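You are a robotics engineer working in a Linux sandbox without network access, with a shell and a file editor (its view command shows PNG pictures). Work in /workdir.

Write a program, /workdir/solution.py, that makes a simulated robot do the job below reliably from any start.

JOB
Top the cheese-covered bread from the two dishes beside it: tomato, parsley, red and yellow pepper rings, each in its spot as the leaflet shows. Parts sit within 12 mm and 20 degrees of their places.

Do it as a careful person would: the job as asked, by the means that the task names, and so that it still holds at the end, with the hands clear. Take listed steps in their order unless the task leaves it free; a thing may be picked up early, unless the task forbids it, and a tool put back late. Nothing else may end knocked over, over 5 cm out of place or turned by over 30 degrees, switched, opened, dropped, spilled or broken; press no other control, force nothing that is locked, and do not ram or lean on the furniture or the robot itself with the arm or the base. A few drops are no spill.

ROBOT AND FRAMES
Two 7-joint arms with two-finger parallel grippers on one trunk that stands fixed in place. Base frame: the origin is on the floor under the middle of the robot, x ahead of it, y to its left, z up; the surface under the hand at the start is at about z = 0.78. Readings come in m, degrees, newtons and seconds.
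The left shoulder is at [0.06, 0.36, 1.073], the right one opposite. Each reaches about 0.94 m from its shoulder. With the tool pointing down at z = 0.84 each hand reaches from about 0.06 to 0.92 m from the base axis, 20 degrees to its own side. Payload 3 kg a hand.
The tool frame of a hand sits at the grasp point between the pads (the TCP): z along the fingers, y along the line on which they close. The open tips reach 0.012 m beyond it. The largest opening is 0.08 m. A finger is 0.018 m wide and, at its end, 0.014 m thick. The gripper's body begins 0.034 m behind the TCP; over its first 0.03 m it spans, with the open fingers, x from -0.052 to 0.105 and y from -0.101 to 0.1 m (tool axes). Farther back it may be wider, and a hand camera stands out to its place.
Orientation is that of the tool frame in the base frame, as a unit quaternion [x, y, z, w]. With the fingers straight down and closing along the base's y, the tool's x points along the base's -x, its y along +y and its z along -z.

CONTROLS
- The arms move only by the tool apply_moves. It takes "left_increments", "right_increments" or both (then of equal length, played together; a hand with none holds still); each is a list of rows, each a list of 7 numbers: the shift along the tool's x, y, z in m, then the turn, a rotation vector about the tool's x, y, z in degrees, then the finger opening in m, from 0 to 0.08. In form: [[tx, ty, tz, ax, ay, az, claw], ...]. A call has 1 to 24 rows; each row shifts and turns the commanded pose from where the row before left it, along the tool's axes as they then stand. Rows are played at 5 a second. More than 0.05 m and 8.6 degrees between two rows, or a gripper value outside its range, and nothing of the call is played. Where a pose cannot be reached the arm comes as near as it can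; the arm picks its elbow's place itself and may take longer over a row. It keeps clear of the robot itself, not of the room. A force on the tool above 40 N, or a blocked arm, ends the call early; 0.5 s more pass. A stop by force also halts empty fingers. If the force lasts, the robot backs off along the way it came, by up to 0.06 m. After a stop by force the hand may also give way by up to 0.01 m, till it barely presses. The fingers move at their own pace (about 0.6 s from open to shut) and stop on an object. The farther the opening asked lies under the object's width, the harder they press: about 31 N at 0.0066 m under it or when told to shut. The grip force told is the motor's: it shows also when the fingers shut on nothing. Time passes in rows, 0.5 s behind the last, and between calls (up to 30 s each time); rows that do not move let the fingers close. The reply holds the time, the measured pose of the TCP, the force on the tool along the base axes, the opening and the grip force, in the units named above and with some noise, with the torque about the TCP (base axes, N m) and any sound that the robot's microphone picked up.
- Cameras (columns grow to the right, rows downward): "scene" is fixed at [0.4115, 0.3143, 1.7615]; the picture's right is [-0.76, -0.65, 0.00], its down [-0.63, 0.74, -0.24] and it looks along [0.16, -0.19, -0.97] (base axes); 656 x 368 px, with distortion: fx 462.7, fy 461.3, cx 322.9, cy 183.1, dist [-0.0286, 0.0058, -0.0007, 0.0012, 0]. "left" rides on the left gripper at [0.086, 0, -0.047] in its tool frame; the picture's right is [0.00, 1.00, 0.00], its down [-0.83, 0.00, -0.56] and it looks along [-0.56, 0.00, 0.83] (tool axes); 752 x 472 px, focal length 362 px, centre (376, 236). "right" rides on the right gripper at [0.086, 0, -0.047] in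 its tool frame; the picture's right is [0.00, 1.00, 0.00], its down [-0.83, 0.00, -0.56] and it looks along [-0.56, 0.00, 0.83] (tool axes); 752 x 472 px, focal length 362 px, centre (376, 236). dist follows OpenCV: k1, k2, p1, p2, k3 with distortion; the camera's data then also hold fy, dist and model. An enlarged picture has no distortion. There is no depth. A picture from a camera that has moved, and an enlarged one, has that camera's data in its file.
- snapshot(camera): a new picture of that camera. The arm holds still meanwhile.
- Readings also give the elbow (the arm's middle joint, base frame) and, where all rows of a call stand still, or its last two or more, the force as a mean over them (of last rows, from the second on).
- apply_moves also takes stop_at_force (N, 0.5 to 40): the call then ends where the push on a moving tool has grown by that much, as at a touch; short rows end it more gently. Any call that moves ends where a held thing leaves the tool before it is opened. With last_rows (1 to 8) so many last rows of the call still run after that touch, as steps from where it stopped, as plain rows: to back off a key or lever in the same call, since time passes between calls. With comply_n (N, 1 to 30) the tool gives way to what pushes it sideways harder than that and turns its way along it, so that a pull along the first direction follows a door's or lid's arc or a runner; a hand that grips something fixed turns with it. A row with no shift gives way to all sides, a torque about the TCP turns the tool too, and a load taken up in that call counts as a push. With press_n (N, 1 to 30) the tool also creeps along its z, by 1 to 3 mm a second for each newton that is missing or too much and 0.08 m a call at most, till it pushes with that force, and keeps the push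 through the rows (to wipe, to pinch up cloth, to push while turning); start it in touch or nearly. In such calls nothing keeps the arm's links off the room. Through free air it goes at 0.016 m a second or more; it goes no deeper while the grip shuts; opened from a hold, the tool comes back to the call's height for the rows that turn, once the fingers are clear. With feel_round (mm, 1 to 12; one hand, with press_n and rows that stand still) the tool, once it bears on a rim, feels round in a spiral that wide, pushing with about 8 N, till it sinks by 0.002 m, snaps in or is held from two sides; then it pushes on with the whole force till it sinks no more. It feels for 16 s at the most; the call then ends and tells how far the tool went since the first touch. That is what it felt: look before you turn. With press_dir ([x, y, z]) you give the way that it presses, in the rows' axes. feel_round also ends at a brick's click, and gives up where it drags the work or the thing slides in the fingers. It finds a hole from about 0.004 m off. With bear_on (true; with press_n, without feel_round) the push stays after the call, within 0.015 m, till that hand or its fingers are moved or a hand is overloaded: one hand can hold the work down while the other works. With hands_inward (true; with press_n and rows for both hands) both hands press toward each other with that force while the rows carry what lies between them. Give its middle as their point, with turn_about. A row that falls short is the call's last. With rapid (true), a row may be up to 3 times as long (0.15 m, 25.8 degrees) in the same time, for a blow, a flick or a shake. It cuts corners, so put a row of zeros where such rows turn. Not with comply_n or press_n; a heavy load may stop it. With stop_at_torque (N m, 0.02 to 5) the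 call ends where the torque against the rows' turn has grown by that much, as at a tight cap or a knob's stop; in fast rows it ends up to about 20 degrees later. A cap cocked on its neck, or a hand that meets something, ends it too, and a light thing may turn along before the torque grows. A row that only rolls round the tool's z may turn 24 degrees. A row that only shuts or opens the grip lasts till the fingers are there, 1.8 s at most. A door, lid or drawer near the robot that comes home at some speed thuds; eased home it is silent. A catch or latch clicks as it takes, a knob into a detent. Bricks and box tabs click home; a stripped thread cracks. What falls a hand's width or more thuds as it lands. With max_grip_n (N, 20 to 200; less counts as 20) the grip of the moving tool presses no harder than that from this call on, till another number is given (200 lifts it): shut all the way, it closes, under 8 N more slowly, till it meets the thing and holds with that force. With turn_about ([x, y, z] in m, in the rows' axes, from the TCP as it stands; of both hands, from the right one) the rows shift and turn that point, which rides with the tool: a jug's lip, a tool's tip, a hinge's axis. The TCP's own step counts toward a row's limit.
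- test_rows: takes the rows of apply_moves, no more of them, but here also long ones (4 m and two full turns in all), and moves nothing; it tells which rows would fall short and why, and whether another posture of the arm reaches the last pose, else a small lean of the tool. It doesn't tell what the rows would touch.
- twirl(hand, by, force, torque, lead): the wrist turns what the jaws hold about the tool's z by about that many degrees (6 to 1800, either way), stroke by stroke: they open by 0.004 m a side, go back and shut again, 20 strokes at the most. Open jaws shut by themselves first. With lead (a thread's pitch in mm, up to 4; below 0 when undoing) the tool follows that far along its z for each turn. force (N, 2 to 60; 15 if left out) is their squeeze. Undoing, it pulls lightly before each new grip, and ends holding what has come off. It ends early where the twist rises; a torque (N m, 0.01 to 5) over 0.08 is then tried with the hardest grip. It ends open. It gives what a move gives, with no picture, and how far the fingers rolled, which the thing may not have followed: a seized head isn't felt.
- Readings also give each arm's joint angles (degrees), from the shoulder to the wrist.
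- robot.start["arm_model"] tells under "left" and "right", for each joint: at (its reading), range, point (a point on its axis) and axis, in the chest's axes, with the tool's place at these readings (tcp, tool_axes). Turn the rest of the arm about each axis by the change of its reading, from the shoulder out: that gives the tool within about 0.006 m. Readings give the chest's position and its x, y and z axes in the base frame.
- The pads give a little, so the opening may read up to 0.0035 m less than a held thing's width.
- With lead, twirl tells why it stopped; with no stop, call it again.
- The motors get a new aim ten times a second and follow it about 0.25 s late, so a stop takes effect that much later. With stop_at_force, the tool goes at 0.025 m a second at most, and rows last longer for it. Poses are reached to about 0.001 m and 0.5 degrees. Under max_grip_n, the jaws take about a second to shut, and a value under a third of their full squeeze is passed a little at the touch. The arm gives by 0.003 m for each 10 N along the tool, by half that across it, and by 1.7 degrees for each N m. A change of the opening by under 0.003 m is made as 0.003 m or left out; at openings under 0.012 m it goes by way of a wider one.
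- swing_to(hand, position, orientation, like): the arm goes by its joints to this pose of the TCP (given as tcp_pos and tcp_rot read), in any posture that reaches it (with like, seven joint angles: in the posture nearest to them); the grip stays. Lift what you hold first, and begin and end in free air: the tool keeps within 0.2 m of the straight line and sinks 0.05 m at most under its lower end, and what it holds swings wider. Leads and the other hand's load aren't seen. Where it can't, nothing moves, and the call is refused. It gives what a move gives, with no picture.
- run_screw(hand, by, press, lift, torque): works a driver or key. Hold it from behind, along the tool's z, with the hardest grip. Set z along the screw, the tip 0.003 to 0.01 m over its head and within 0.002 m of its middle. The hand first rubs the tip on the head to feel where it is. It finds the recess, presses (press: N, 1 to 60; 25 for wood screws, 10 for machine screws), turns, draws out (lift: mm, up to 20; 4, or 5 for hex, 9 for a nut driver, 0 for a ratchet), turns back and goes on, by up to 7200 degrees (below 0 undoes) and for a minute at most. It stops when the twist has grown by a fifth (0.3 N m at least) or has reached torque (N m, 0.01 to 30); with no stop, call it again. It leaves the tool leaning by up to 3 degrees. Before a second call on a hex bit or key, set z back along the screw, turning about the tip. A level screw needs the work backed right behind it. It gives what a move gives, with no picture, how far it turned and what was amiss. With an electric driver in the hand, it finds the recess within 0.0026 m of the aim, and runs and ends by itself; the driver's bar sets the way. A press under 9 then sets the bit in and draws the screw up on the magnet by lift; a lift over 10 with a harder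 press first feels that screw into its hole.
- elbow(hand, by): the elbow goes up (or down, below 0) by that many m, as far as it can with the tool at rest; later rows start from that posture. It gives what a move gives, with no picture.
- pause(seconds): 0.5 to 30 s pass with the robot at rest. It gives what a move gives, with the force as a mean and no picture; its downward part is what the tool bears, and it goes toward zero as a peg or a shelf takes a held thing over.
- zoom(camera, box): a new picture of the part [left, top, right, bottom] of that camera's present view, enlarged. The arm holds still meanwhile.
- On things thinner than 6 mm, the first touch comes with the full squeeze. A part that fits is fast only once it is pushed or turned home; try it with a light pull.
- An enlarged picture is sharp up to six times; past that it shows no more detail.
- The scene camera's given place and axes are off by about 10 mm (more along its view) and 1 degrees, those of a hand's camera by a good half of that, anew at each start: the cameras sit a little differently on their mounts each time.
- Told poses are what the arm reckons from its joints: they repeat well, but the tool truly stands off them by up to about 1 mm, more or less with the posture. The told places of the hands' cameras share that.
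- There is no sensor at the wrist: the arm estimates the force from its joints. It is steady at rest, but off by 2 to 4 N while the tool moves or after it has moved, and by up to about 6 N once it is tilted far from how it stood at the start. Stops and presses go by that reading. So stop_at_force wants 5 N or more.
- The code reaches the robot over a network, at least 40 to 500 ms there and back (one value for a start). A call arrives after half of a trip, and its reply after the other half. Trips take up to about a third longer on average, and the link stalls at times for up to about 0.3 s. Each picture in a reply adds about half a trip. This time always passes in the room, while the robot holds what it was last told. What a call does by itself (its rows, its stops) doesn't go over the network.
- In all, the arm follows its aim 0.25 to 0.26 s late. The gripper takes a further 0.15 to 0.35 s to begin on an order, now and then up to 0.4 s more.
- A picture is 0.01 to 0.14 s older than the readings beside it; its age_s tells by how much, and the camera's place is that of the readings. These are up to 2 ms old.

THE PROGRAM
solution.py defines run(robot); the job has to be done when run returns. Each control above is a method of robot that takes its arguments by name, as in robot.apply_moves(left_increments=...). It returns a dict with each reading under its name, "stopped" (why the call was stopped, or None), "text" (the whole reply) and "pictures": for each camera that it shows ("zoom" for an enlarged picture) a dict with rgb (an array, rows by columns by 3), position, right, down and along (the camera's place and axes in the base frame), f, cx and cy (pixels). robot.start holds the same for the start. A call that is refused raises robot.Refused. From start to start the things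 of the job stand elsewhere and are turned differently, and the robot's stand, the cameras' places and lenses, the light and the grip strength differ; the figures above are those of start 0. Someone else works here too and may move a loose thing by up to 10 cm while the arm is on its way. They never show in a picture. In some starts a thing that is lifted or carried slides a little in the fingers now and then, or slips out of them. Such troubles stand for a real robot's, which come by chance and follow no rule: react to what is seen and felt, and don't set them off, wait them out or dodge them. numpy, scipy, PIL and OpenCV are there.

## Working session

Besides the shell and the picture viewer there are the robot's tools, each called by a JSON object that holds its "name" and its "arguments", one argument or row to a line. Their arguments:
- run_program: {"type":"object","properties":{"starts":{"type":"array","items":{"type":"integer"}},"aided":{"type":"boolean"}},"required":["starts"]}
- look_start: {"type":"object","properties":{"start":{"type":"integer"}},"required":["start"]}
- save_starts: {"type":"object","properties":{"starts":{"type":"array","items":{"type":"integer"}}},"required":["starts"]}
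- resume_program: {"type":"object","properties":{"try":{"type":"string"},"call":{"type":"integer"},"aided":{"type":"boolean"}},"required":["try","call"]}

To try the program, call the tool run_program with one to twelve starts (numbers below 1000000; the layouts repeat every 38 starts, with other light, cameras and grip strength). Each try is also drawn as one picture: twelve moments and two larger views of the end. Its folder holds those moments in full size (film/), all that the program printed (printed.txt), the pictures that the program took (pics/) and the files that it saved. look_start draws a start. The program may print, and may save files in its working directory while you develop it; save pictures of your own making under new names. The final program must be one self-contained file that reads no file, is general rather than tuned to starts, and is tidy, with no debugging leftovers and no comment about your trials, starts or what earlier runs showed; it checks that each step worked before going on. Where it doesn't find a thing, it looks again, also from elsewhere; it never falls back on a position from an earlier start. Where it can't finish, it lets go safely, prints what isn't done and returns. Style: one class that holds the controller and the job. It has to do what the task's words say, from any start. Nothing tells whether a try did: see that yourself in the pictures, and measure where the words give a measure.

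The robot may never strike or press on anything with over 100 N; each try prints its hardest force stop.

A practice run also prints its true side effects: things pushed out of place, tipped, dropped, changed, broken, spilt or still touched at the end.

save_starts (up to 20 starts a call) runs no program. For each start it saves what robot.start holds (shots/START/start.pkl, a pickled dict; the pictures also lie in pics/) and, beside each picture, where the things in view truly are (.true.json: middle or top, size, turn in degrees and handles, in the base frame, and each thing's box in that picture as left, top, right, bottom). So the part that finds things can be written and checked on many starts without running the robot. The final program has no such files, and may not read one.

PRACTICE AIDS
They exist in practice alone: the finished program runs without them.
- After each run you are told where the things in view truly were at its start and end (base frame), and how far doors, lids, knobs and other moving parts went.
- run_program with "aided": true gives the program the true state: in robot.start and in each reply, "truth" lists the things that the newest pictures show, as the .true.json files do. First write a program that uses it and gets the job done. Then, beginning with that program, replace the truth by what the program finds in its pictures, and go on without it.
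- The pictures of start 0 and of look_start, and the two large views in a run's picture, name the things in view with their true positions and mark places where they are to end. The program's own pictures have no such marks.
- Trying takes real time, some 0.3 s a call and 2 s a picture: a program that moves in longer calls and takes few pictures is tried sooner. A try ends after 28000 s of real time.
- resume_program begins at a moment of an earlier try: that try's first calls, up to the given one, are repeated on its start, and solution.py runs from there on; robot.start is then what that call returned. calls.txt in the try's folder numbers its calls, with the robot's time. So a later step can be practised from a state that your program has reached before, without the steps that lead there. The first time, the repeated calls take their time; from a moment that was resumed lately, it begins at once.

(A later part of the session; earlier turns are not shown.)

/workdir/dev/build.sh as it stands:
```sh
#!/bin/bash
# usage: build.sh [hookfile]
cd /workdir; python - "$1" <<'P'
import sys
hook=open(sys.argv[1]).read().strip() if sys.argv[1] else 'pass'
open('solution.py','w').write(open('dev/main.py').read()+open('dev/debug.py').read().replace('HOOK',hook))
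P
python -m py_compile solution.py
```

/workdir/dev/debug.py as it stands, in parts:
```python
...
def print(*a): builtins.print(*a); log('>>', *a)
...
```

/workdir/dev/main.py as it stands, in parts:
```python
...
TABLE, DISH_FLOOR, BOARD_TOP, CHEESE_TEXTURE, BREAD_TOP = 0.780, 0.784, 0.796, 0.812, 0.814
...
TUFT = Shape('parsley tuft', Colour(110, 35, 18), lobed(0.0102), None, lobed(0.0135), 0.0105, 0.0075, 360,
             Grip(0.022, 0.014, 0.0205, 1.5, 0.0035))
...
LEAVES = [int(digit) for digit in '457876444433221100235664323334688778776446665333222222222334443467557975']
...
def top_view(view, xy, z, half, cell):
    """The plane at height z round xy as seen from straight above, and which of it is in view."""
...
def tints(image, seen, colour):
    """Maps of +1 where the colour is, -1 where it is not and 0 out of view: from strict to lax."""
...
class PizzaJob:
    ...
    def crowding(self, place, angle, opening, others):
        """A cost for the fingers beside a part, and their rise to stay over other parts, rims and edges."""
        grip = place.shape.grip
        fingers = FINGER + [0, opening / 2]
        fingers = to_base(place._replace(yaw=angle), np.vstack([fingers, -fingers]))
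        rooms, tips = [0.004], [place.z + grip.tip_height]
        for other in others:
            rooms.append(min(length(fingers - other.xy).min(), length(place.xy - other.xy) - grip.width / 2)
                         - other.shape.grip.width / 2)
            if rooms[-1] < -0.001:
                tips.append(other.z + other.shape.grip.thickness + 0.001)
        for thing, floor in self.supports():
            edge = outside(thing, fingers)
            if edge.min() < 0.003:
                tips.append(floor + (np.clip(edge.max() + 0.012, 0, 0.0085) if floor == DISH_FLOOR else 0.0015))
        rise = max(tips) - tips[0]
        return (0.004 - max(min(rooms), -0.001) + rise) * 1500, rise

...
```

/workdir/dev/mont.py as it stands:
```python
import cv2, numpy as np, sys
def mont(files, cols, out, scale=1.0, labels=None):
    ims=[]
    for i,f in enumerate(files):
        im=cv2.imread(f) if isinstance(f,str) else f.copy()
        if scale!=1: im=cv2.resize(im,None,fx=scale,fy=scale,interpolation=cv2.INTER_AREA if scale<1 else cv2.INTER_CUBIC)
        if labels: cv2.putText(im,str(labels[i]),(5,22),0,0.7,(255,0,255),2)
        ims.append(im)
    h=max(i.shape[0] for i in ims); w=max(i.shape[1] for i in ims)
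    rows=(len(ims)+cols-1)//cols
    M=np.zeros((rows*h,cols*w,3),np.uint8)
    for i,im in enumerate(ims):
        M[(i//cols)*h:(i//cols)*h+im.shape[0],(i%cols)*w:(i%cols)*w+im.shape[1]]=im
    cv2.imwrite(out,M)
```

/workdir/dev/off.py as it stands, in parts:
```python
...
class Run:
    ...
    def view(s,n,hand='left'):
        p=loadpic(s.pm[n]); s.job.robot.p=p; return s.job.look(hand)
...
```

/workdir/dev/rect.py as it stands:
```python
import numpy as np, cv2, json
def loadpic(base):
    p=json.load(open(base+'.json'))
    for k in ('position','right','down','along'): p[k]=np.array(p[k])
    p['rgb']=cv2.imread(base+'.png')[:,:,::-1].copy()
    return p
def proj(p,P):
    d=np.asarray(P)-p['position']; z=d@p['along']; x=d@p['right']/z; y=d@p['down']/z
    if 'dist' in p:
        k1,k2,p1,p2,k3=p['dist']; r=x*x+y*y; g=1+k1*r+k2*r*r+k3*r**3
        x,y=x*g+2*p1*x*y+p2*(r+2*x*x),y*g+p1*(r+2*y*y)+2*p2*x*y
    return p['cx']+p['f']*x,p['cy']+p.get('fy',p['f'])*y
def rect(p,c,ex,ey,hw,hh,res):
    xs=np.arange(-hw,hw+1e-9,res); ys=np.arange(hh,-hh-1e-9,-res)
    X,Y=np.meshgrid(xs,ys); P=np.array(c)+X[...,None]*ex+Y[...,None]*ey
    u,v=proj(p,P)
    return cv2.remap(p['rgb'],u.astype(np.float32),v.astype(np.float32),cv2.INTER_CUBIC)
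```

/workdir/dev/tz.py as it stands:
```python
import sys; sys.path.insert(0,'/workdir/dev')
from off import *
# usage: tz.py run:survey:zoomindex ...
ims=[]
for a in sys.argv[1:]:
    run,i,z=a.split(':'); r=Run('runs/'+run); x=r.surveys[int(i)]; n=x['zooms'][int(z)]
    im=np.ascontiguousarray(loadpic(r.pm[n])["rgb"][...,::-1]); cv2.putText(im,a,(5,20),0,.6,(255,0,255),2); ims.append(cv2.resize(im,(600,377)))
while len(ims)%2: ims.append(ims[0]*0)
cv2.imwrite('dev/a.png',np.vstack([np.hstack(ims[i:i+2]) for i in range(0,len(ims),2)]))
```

```bash
cd /workdir && cp dev/main.py solution.py && for k in 0 9 24; do echo == $k; grep "DROP\|^parsley\|take \|parsle.*z0.814\|saw.*parsle" runs/026_start$k/log.txt | tail -34 | grep -v "tomato\|yellow\|red pe" | cut -c1-170 | tail -22; done
```

```text
== 0
     saw 224 parsle [516.8 104.7] y224 z0.814 s0.78 diff [ 0.  -0.4] 0
parsley tuft (-0.04, 0) call 224 t 301.6
   take 0.0 rise 0.0  [ 0.395 -0.032  0.799  4.     0.   ] put 3.9 [  0.582   0.105   0.829 -45.5     0.   ] shift [-6. -0.] tests 30 | was parsle [395.3 -32.1] y274 z0.7
     saw 227 parsle [394.1 -32.1] y274 z0.784 s0.81 diff [-1.2  0. ] 0
   DROP at [ 0.433 -0.004  0.854 -6.074 -0.006] [ 0.136 -0.026]
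     saw 237 parsle [579.1  93.8] y224 z0.836 s-0.00 diff [ -2.4 -12. ] 0
     parsle [517.9 105.2] y226 z0.814 s0.84 [ -0.8 -45.3] 1
     parsle [580.8  40.9] y223 z0.814 s0.83 [ 0.2 44.6] -2
parsley tuft (-0.04, 0) call 255 t 340.6
   take 0.8 rise 0.0  [   0.371   -0.155    0.799 -158.       0.   ] put 3.2 [  0.582   0.105   0.829 -45.      0.   ] shift [-6.  0.] tests 35 | was parsle [ 371.1 -154.
     saw 258 parsle [ 372.3 -155.1] y112 z0.784 s0.81 diff [ 1.2 -0.4] 0
     saw 264 parsle [580.7 106.2] y225 z0.838 s0.76 diff [-1.2  1.2] 0
     saw 269 parsle [581.9 105.1] y225 z0.814 s0.80 diff [0. 0.] 0
parsley tuft (0.04, 0) call 269 t 367.0
   take 0.0 rise 0.0  [  0.46    0.019   0.811 -55.5     0.   ] put 4.8 [   0.517    0.04     0.829 -217.5      0.   ] shift [ 6. -0.] tests 36 | was parsle [459.6  19.4]
     saw 272 parsle [459.2  20.2] y27 z0.796 s0.79 diff [-0.4  0.8] 0
     saw 279 parsle [518.3  37.9] y225 z0.838 s0.74 diff [ 0.8 -2. ] 0
     saw 284 parsle [518.5  39.3] y225 z0.814 s0.79 diff [ 1.6 -0.8] 0
     parsle [517.9 105.3] y226 z0.814 s0.83 [ -1.  -44.9] 2
     parsle [583. 104.] y221 z0.814 s0.82 [-46.5   1.7] -4
     parsle [517.8  40.7] y213 z0.814 s0.82 [44.4  1.1] -12
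     parsle [580.7  41.1] y222 z0.814 s0.82 [-0.7 44.9] -2
== 9
     saw 220 parsle [341. 291.] y270 z0.814 s0.79 diff [-0.8 -0.4] 0
parsley tuft (-0.04, 0) call 220 t 324.2
   take 1.8 rise 0.0  [   0.431    0.012    0.801 -115.      12.   ] put 3.1 [ 0.39   0.337  0.831 -0.5   12.   ] shift [-6.  0.] tests 30 | was parsle [432.1  14.1] y155
     saw 223 parsle [432.9  14.5] y155 z0.784 s0.80 diff [0.8 0.4] 0
   DROP at [ 0.392  0.315  0.856 -8.421 12.086] [-0.024  0.004]
     saw 233 parsle [375.1 325.3] y270 z0.839 s0.00 diff [-12. -12.] 0
     parsle [341.4 289.9] y271 z0.814 s0.83 [  0.8 -44.6] 2
     parsle [434.  290.5] y267 z0.814 s0.82 [-0.6 48. ] -2
parsley tuft (-0.04, 0) call 247 t 368.6
   take 0.9 rise 0.0  [  0.388   0.369   0.811 -76.      0.   ] put 3.1 [ 0.386  0.336  0.829 -0.5    0.   ] shift [-6.  0.] tests 34 | was parsle [387.6 369.1] y194 z0.7
     saw 250 parsle [387.6 369.5] y194 z0.796 s0.79 diff [0.  0.4] 0
     saw 256 parsle [387.5 335.6] y270 z0.838 s0.82 diff [ 1.6 -0.4] 0
     saw 261 parsle [386.8 335.1] y270 z0.814 s0.82 diff [ 0.4 -1.2] 0
parsley tuft (0.04, 0) call 261 t 391.8
   take 2.6 rise 0.9  [  0.439   0.119   0.8   -49.5     0.   ] put 2.8 [ 0.386  0.244  0.83  -8.     0.   ] shift [ 6. -0.] tests 35 | was parsle [439.3 119. ] y228 z0.7
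     saw 264 parsle [438.9 119.4] y228 z0.784 s0.81 diff [-0.4  0.4] 0
     saw 270 parsle [386.9 243.6] y270 z0.838 s0.80 diff [ 1.2 -0.4] 0
     saw 275 parsle [385.6 244.3] y270 z0.814 s0.79 diff [0. 0.] 0
     parsle [341.4 290.6] y271 z0.814 s0.83 [  1.2 -44.6] 2
     parsle [387.2 335.9] y259 z0.814 s0.83 [-44.9   0.5] -10
     parsle [387.1 244.8] y270 z0.814 s0.83 [46.1  1.9] 1
     parsle [433.9 291.1] y269 z0.814 s0.82 [-0.9 47.9] 0
== 24
     parsle [391.3 290.8] y267 z0.814 s0.82 [  0.3 -45.8] -2
     parsle [481.5 298. ] y36 z0.814 s0.84 [-9.3 44.1] 128
     parsle [440.  241.4] y281 z0.814 s0.79 [48.4  4.1] 12
parsley tuft (0, 0.0395) call 381 t 545.0
   take 17.3 rise 6.5  [ 0.481  0.298  0.836 36.     0.   ] put 4.5 [  0.483   0.289   0.836 -91.5     0.   ] shift [0. 6.] tests 68 | was parsle [481.5 298. ] y36 z0.814
     saw 384 parsle [481.1 298. ] y36 z0.814 s0.82 diff [-0.4  0. ] 0
     saw 394 parsle [482.9 290.8] y268 z0.838 s0.71 diff [0.4 1.2] 0
     saw 399 parsle [483.  288.3] y268 z0.814 s0.82 diff [ 0.4 -0.4] 0
parsley tuft (-0.04, 0) call 399 t 573.5
   take 3.4 rise 0.0  [ 0.44   0.241  0.829 11.     0.   ] put 2.4 [ 0.438  0.336  0.829 -1.5    0.   ] shift [-6.  0.] tests 69 | was parsle [440.  241.4] y281 z0.814 s0
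     saw 402 parsle [439.2 241. ] y281 z0.814 s0.78 diff [-0.8 -0.4] 0
     saw 408 parsle [439. 336.] y268 z0.838 s0.83 diff [ 1.6 -0.8] 0
     saw 413 parsle [438.3 333.9] y268 z0.814 s0.81 diff [ 0. -2.] 0
parsley tuft (0.04, 0) call 413 t 592.4
   take 8.0 rise 5.0  [ 0.493  0.121  0.804 58.     0.   ] put 3.0 [ 0.436  0.244  0.834 -1.5    0.   ] shift [ 6. -0.] tests 70 | was parsle [493.5 121.1] y328 z0.784 s0
     saw 416 parsle [493.1 121.1] y328 z0.784 s0.82 diff [-0.4  0. ] 0
     saw 422 parsle [434.8 242.9] y268 z0.838 s0.79 diff [-0.8  0. ] 0
     saw 427 parsle [434.3 244.7] y268 z0.814 s0.78 diff [-1.6  0.8] 0
     parsle [391.4 291. ] y267 z0.814 s0.83 [ -0.3 -45.7] -2
     parsle [439. 334.] y268 z0.814 s0.84 [-44.1   1.1] -1
     parsle [435.6 244.2] y268 z0.814 s0.84 [45.7 -0.7] -1
     parsle [482.9 287.2] y267 z0.814 s0.83 [ 1.9 45.9] -2
```

```bash
cd /workdir && python dev/tz.py 026_start0:-1:0 026_start9:-1:0 026_start24:-1:0 026_start5:-1:0 026_start3:-1:0 026_start12:3:1
```

```text
(no output)
```

View /workdir/dev/a.png

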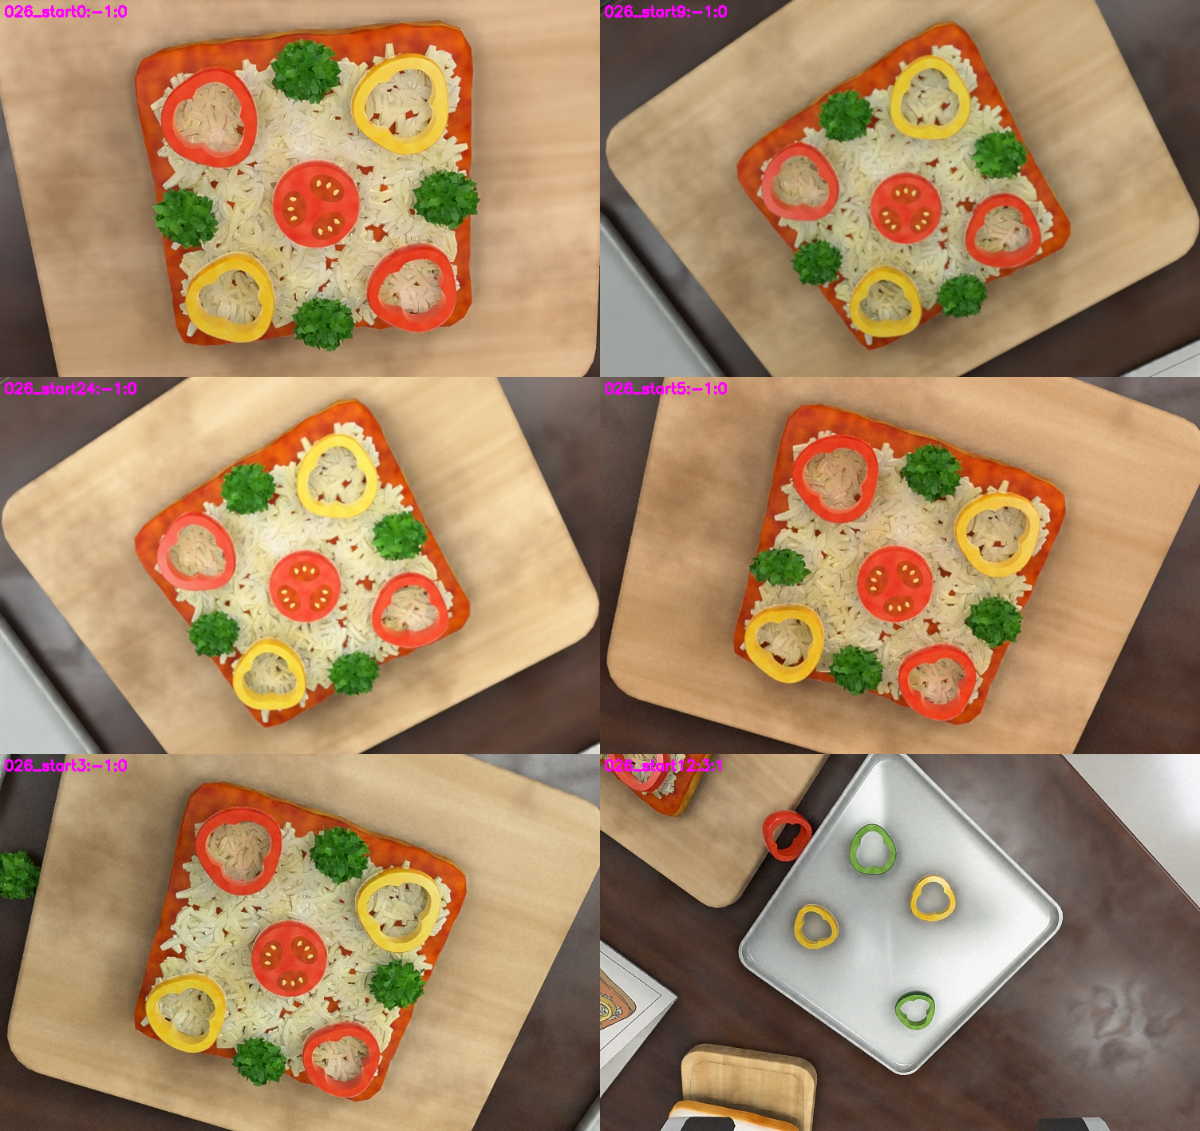

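```bash
cd /workdir/dev && cat > tx.py <<'E'
from off import *
def fits(view,tuft):
    green = next(tints(*top_view(view, tuft.xy, tuft.z + 0.006, 70, 0.0002), TUFT.colour))
    reach = cv2.warpPolar(green, (70, 360), (70, 70), 70, cv2.INTER_LINEAR).sum(1)
    w=np.ones(37); w[:3]=(0,0,.25); R=np.fft.rfft(reach)[:37]; L=np.fft.rfft(LEAVES); out=[]
    for l in (L.conj(),L):
        c=np.fft.irfft(l*R*w,360)*180/np.sqrt((abs(L)**2*w).sum()*(abs(R)**2*w).sum()); out+=[c.argmax(),c.max()]
    return out+[abs(R[2])/360*.2,abs(R[0])/360*.1+7]
if __name__=='__main__':
  for k in (0,9,24,5,3):
    R=Run(f'/workdir/runs/026_start{k}'); x=R.surveys[-1]; v=R.view(x['zooms'][0],x['hand'])
    for p in x['things']:
        if p.shape is TUFT and p.z>.8: print(k,(p.xy*1000).round(),'up %d %.2f  mirrored %d %.2f oval %.2f r %.1f'%tuple(fits(v,p)))
E
python tx.py
```

```text
0 [518. 105.] up 226 0.80  mirrored 65 0.44 oval 0.59 r 10.4
0 [583. 104.] up 221 0.77  mirrored 31 0.37 oval 0.65 r 10.7
0 [518.  41.] up 213 0.34  mirrored 184 0.64 oval 0.55 r 10.6
0 [581.  41.] up 222 0.51  mirrored 353 0.34 oval 0.36 r 10.9
9 [341. 291.] up 271 0.63  mirrored 110 0.51 oval 0.57 r 10.3
9 [387. 336.] up 259 0.44  mirrored 229 0.67 oval 0.55 r 10.5
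9 [387. 245.] up 270 0.62  mirrored 108 0.63 oval 0.79 r 10.6
9 [434. 291.] up 269 0.54  mirrored 109 0.50 oval 0.39 r 10.8
24 [391. 291.] up 267 0.65  mirrored 106 0.52 oval 0.57 r 10.3
24 [439. 334.] up 268 0.44  mirrored 236 0.69 oval 0.43 r 10.6
24 [436. 244.] up 268 0.68  mirrored 107 0.66 oval 0.62 r 10.7
24 [483. 287.] up 267 0.51  mirrored 108 0.53 oval 0.32 r 10.9
5 [589. 106.] up 224 0.78  mirrored 193 0.45 oval 0.69 r 10.4
5 [653. 102.] up 224 0.78  mirrored 197 0.46 oval 0.69 r 10.7
5 [646.  43.] up 223 0.69  mirrored 355 0.32 oval 0.59 r 10.8
5 [595.  38.] up 242 0.46  mirrored 231 0.50 oval 1.81 r 9.2
3 [ 518. -105.] up 225 0.84  mirrored 193 0.43 oval 0.74 r 10.4
3 [ 575. -106.] up 219 0.43  mirrored 58 0.47 oval 0.35 r 10.5
3 [ 581. -170.] up 222 0.60  mirrored 356 0.39 oval 0.50 r 10.8
```

```bash
cd /workdir && echo == 3; tail -32 runs/026_start3/log.txt | grep -v "view\|green\|yellow\|red pe\|leafle\|tomato" | cut -c1-180 | head -22; echo == 12; sed -n '/red pepper ring has slipped/,$p' runs/026_start12/log.txt | grep -v "green\|yellow\|parsle\|leafle\|tomato" | cut -c1-180 | head -62
```

```text
== 3
   take 6.8 rise 0.0  [  0.581  -0.112   0.829 -74.      0.   ] put 5.6 [   0.576   -0.105    0.829 -195.       0.   ] shift [-4. -4.] tests 84 | was parsle [ 580.6 -112.1] y346 z0
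     saw 583 parsle [ 580.6 -111.3] y346 z0.814 s0.79 diff [0.  0.8] 0
     down [ 0.1 -0.4  0.1] [-0.1, 0.0, -0.3]
     ask 20.52 gap 21.4 F 4.5
     saw 589 parsle [ 579.  -105.6] y225 z0.838 s0.67 diff [ 2.  -1.6] 0
     load F 3.8 [0. 0. 1.]
     down [-0.1 -0.4  0. ] [-0.6, 0.0, 1.3]
     ask 25.00 gap 25.3 F 0.1
     saw 594 parsle [ 576.3 -106.4] y225 z0.814 s0.79 diff [ 0.  -1.2] 0
survey call 594 t 1062.0 left
     bread [ 548.  -139.1] y225 z0.796 s0.50 [0. 0.] 0
     board [ 548.  -139.1] y45 z0.780 s0.64 [0. 0.] 0
     dish [755.4  10.8] y39 z0.780 s0.79 [-252.6   40.7] -6
     dish [ 385.5 -297.1] y39 z0.780 s0.80 [226.6  -3.2] -6
     parsle [ 518.2 -105.2] y225 z0.814 s0.83 [ -2.9 -45.1] 0
     parsle [ 574.9 -105.6] y219 z0.814 s0.83 [-42.7  -4.7] -6
     parsle [ 581.  -170.5] y222 z0.814 s0.82 [-1.2 45.5] -3
     parsle [ 469.5 -232.8] y32 z0.780 s0.83 [121.8  10.8] 167
>> Not done: the parsley tuft at (0.04, 0)
end call 610 t 1097.6 tests 88
== 12
>> Looking again: the red pepper ring has slipped out
survey call 105 t 163.1 left
   view 108 [  0.321   0.394   1.084 -13.702   9.681]
   view 112 [ 0.364  0.61   1.014 19.303 10.242]
   view 116 [  0.347   0.143   1.013 -56.861  10.328]
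     bread [336.6 389.6] y270 z0.796 s0.69 [0. 0.] 0
     board [336.6 389.6] y90 z0.780 s0.63 [0. 0.] 0
     dish [363.5 608.3] y90 z0.780 s0.70 [-218.7   26.9] 0
     dish [345.3 145.3] y84 z0.780 s0.81 [244.3   8.7] -6
     red pe [371.3 422.6] y32 z0.814 s0.81 [-33.   34.7] 2
     red pe [358.7 501.1] y36 z0.780 s0.69 [-111.5   22.1] 6
red pepper ring (0.033, -0.033) call 117 t 177.7
   take 24.9 rise 15.5  [ 0.365  0.501  0.812 -1.5   26.   ] put 1.6 [ 0.31   0.356  0.846 -7.5   26.   ] shift [-0. -0.] tests 21 | was red pe [358.7 501.1] y36 z0.780 s0.69
     saw 120 red pe [357.9 503.9] y24 z0.780 s0.61 diff [-0.8  2.8] -12
     down [-0.1 -0.1 -0. ] [2.0, -2.5, 1.3]
     ask 31.06 gap 30.9 F 0.2
     ask 39.00 gap 38.9 F 0.2
     ask 30.19 gap 29.9 F 0.0
     ask 39.00 gap 38.9 F 0.0
     ask 29.19 gap 28.9 F 0.0
     ask 39.00 gap 38.9 F 0.0
     ask 28.19 gap 27.9 F 0.0
     ask 39.00 gap 38.9 F 0.0
     ask 27.19 gap 26.9 F 0.0
     ask 39.00 gap 38.9 F 0.1
     ask 39.00 gap 38.9 F 0.1
>> Looking again: the fingers found nothing to hold
survey call 134 t 205.6 left
   view 137 [ 0.321  0.39   1.086  6.111 10.23 ]
   view 141 [ 0.366  0.61   1.014 39.232 10.245]
   view 145 [  0.347   0.143   1.012 -37.035  10.012]
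   view 149 [  0.3     0.439   0.984 -53.616  -9.907]
   view 153 [  0.306   0.631   0.985 -20.585  -9.905]
   view 157 [  0.354   0.206   0.986 -96.975 -10.062]
   view 162 [ 0.313  0.334  0.984 66.49  -9.772]
   view 166 [  0.373   0.551   0.985  99.451 -10.18 ]
   view 170 [  0.29    0.121   0.984  23.283 -10.4  ]
     bread [336.6 390.3] y270 z0.796 s0.68 [0. 0.] 0
     board [336.6 388.3] y90 z0.780 s0.64 [2. 0.] 0
     dish [363.5 610.3] y90 z0.780 s0.69 [-220.    26.9] 0
     dish [345.3 145.3] y84 z0.780 s0.78 [245.    8.7] -6
     red pe [370.2 422.7] y32 z0.814 s0.86 [-32.4  33.6] 2
     red pe [356.9 505.2] y32 z0.780 s0.64 [-114.9   20.3] 2
red pepper ring (0.033, -0.033) call 171 t 282.0
   take 24.0 rise 15.5  [ 0.358  0.507  0.811 54.5   12.   ] put 3.6 [ 0.305  0.359  0.845 52.5   12.   ] shift [-0. -0.] tests 31 | was red pe [356.9 505.2] y32 z0.780 s0.64
     saw 174 red pe [347.7 493.2] y16 z0.780 s0.18 diff [ -9.2 -12. ] -16
>> Looking again: the red pepper ring is not where it was
survey call 176 t 300.5 right
      no: short: row 5 (row 5: the arm would meet the other arm; short by 0.173 m and 17.0 degrees; no clear posture reaches the last pose from here)
      no: short: row 4, 5 (row 4: the arm would meet the other arm; short by 0.095 m and 12.0 degrees; no clear posture reaches the last pose from here)
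      no: short: row 4, 5 (row 4: the arm would meet the other arm; short by 0.095 m and 12.0 degrees; no clear posture reaches the last pose from here)
      no: short: row 4, 5 (row 4: the arm would meet the other arm; short by 0.068 m and 9.0 degrees; no clear posture reaches the last pose from here)
      no: short: row 4 (row 4: the arm would meet the other arm; short by 0.06 m and 7.0 degrees; no clear posture reaches the last pose from here; it does with
      no: short: row 4, 5 (row 4: the arm would meet the other arm; short by 0.044 m and 5.0 degrees; no clear posture reaches the last pose from here; it does 
      no: short: row 4, 5 (row 4: the arm would meet the other arm; short by 0.044 m and 5.0 degrees; no clear posture reaches the last pose from here; it does 
      no: short: row 3, 4 (row 3: the arm would meet the other arm; short by 0.003 m and 0.0 degrees; no clear posture reaches the last pose from here; it does 
   view 188 [  0.335  -0.009   1.149  89.588 -30.254]
      no: short: row 2, 3 (row 2: joint 1 at its end (1 is at the shoulder); short by 0.049 m and 4.0 degrees; no clear posture reaches the last pose from here)
      no: short: row 3, 4 (row 3: the arm would meet the other arm; short by 0.087 m and 10.0 degrees; no clear posture reaches the last pose from here)
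      no: short: row 3, 4 (row 3: the arm would meet the other arm; short by 0.087 m and 10.0 degrees; no clear posture reaches the last pose from here)
      no: short: row 3, 4 (row 3: the arm would meet the other arm; short by 0.057 m and 9.0 degrees; no clear posture reaches the last pose from here)
      no: short: row 3 (row 3: joint 1 at its end (1 is at the shoulder); short by 0.068 m and 4.0 degrees; no clear posture reaches the last pose from here; it
```

```bash
cd /workdir && python - <<'E'
s=open('dev/main.py').read()
a="""            if edge.min() < 0.003:
                tips.append(floor + (np.clip(edge.max() + 0.012, 0, 0.0085) if floor == DISH_FLOOR else 0.0015))
"""
b="""            if floor > tips[0]:
                rooms.append(edge.min())
            if edge.min() < 0:
                tips.append(floor + (np.clip(edge.max() + 0.012, 0, 0.0085) if floor == DISH_FLOOR else 0.0015))
"""
assert s.count(a)==1
open('dev/main.py','w').write(s.replace(a,b))
E
dev/build.sh; cat dev/ends.py | head -30
```

```text
# true tuft places at the start and the end of run 022 (x, y, yaw)
S={1:[(.47,-.11,-84),(.391,-.184,-143),(.524,-.162,-174),(.447,-.234,111)],
2:[(.433,-.217,-90),(.348,-.283,-148),(.482,-.273,-180),(.399,-.338,106)],
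3:[(.404,-.235,-90),(.319,-.302,-148),(.454,-.292,-180),(.371,-.357,106)],
4:[(.468,-.096,-87),(.386,-.166,-145),(.52,-.15,-177),(.439,-.218,109)],
5:[(.442,-.02,-81),(.368,-.099,-139),(.499,-.069,-171),(.426,-.145,115)],
6:[(.395,-.245,-93),(.306,-.307,-151),(.441,-.305,177),(.354,-.364,103)],
9:[(.364,.119,-41),(.357,.012,-99),(.439,.119,-131),(.432,.013,155)],
12:[(.315,.203,-45),(.301,.096,-103),(.39,.198,-135),(.376,.094,151)],
19:[(.426,-.127,-89),(.342,-.194,-147),(.476,-.183,-179),(.393,-.248,107)],
23:[(.46,-.245,-85),(.381,-.318,-143),(.514,-.297,-175),(.437,-.368,111)]}
E={1:[(.653,-.029,-71),(.588,-.031,170),(.589,.034,-137),(.654,.034,111)],
2:[(.552,-.072,-103),(.616,-.136,-154),(.617,-.07,-134),(.552,-.134,105)],
3:[(.519,-.108,-104),(.58,-.171,-156),(.583,-.107,-119),(.519,-.171,106)],
4:[(.655,-.028,-58),(.588,.036,-100),(.588,-.031,129),(.653,.034,109)],
5:[(.652,.041,-53),(.588,.041,-103),(.589,.105,-142),(.653,.105,113)],
6:[(.516,-.106,-109),(.58,-.172,-152),(.584,-.107,-124),(.516,-.168,102)],
9:[(.342,.29,-45),(.434,.29,-99),(.386,.243,-139),(.388,.337,154)],
12:[(.293,.39,8),(.382,.39,-103),(.336,.344,-173),(.339,.434,150)],
19:[(.618,-.063,-52),(.619,0,174),(.552,-.066,142),(.553,-.001,151)],
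23:[(.586,-.107,-100),(.652,-.172,-149),(.652,-.106,140),(.587,-.171,105)]}
```

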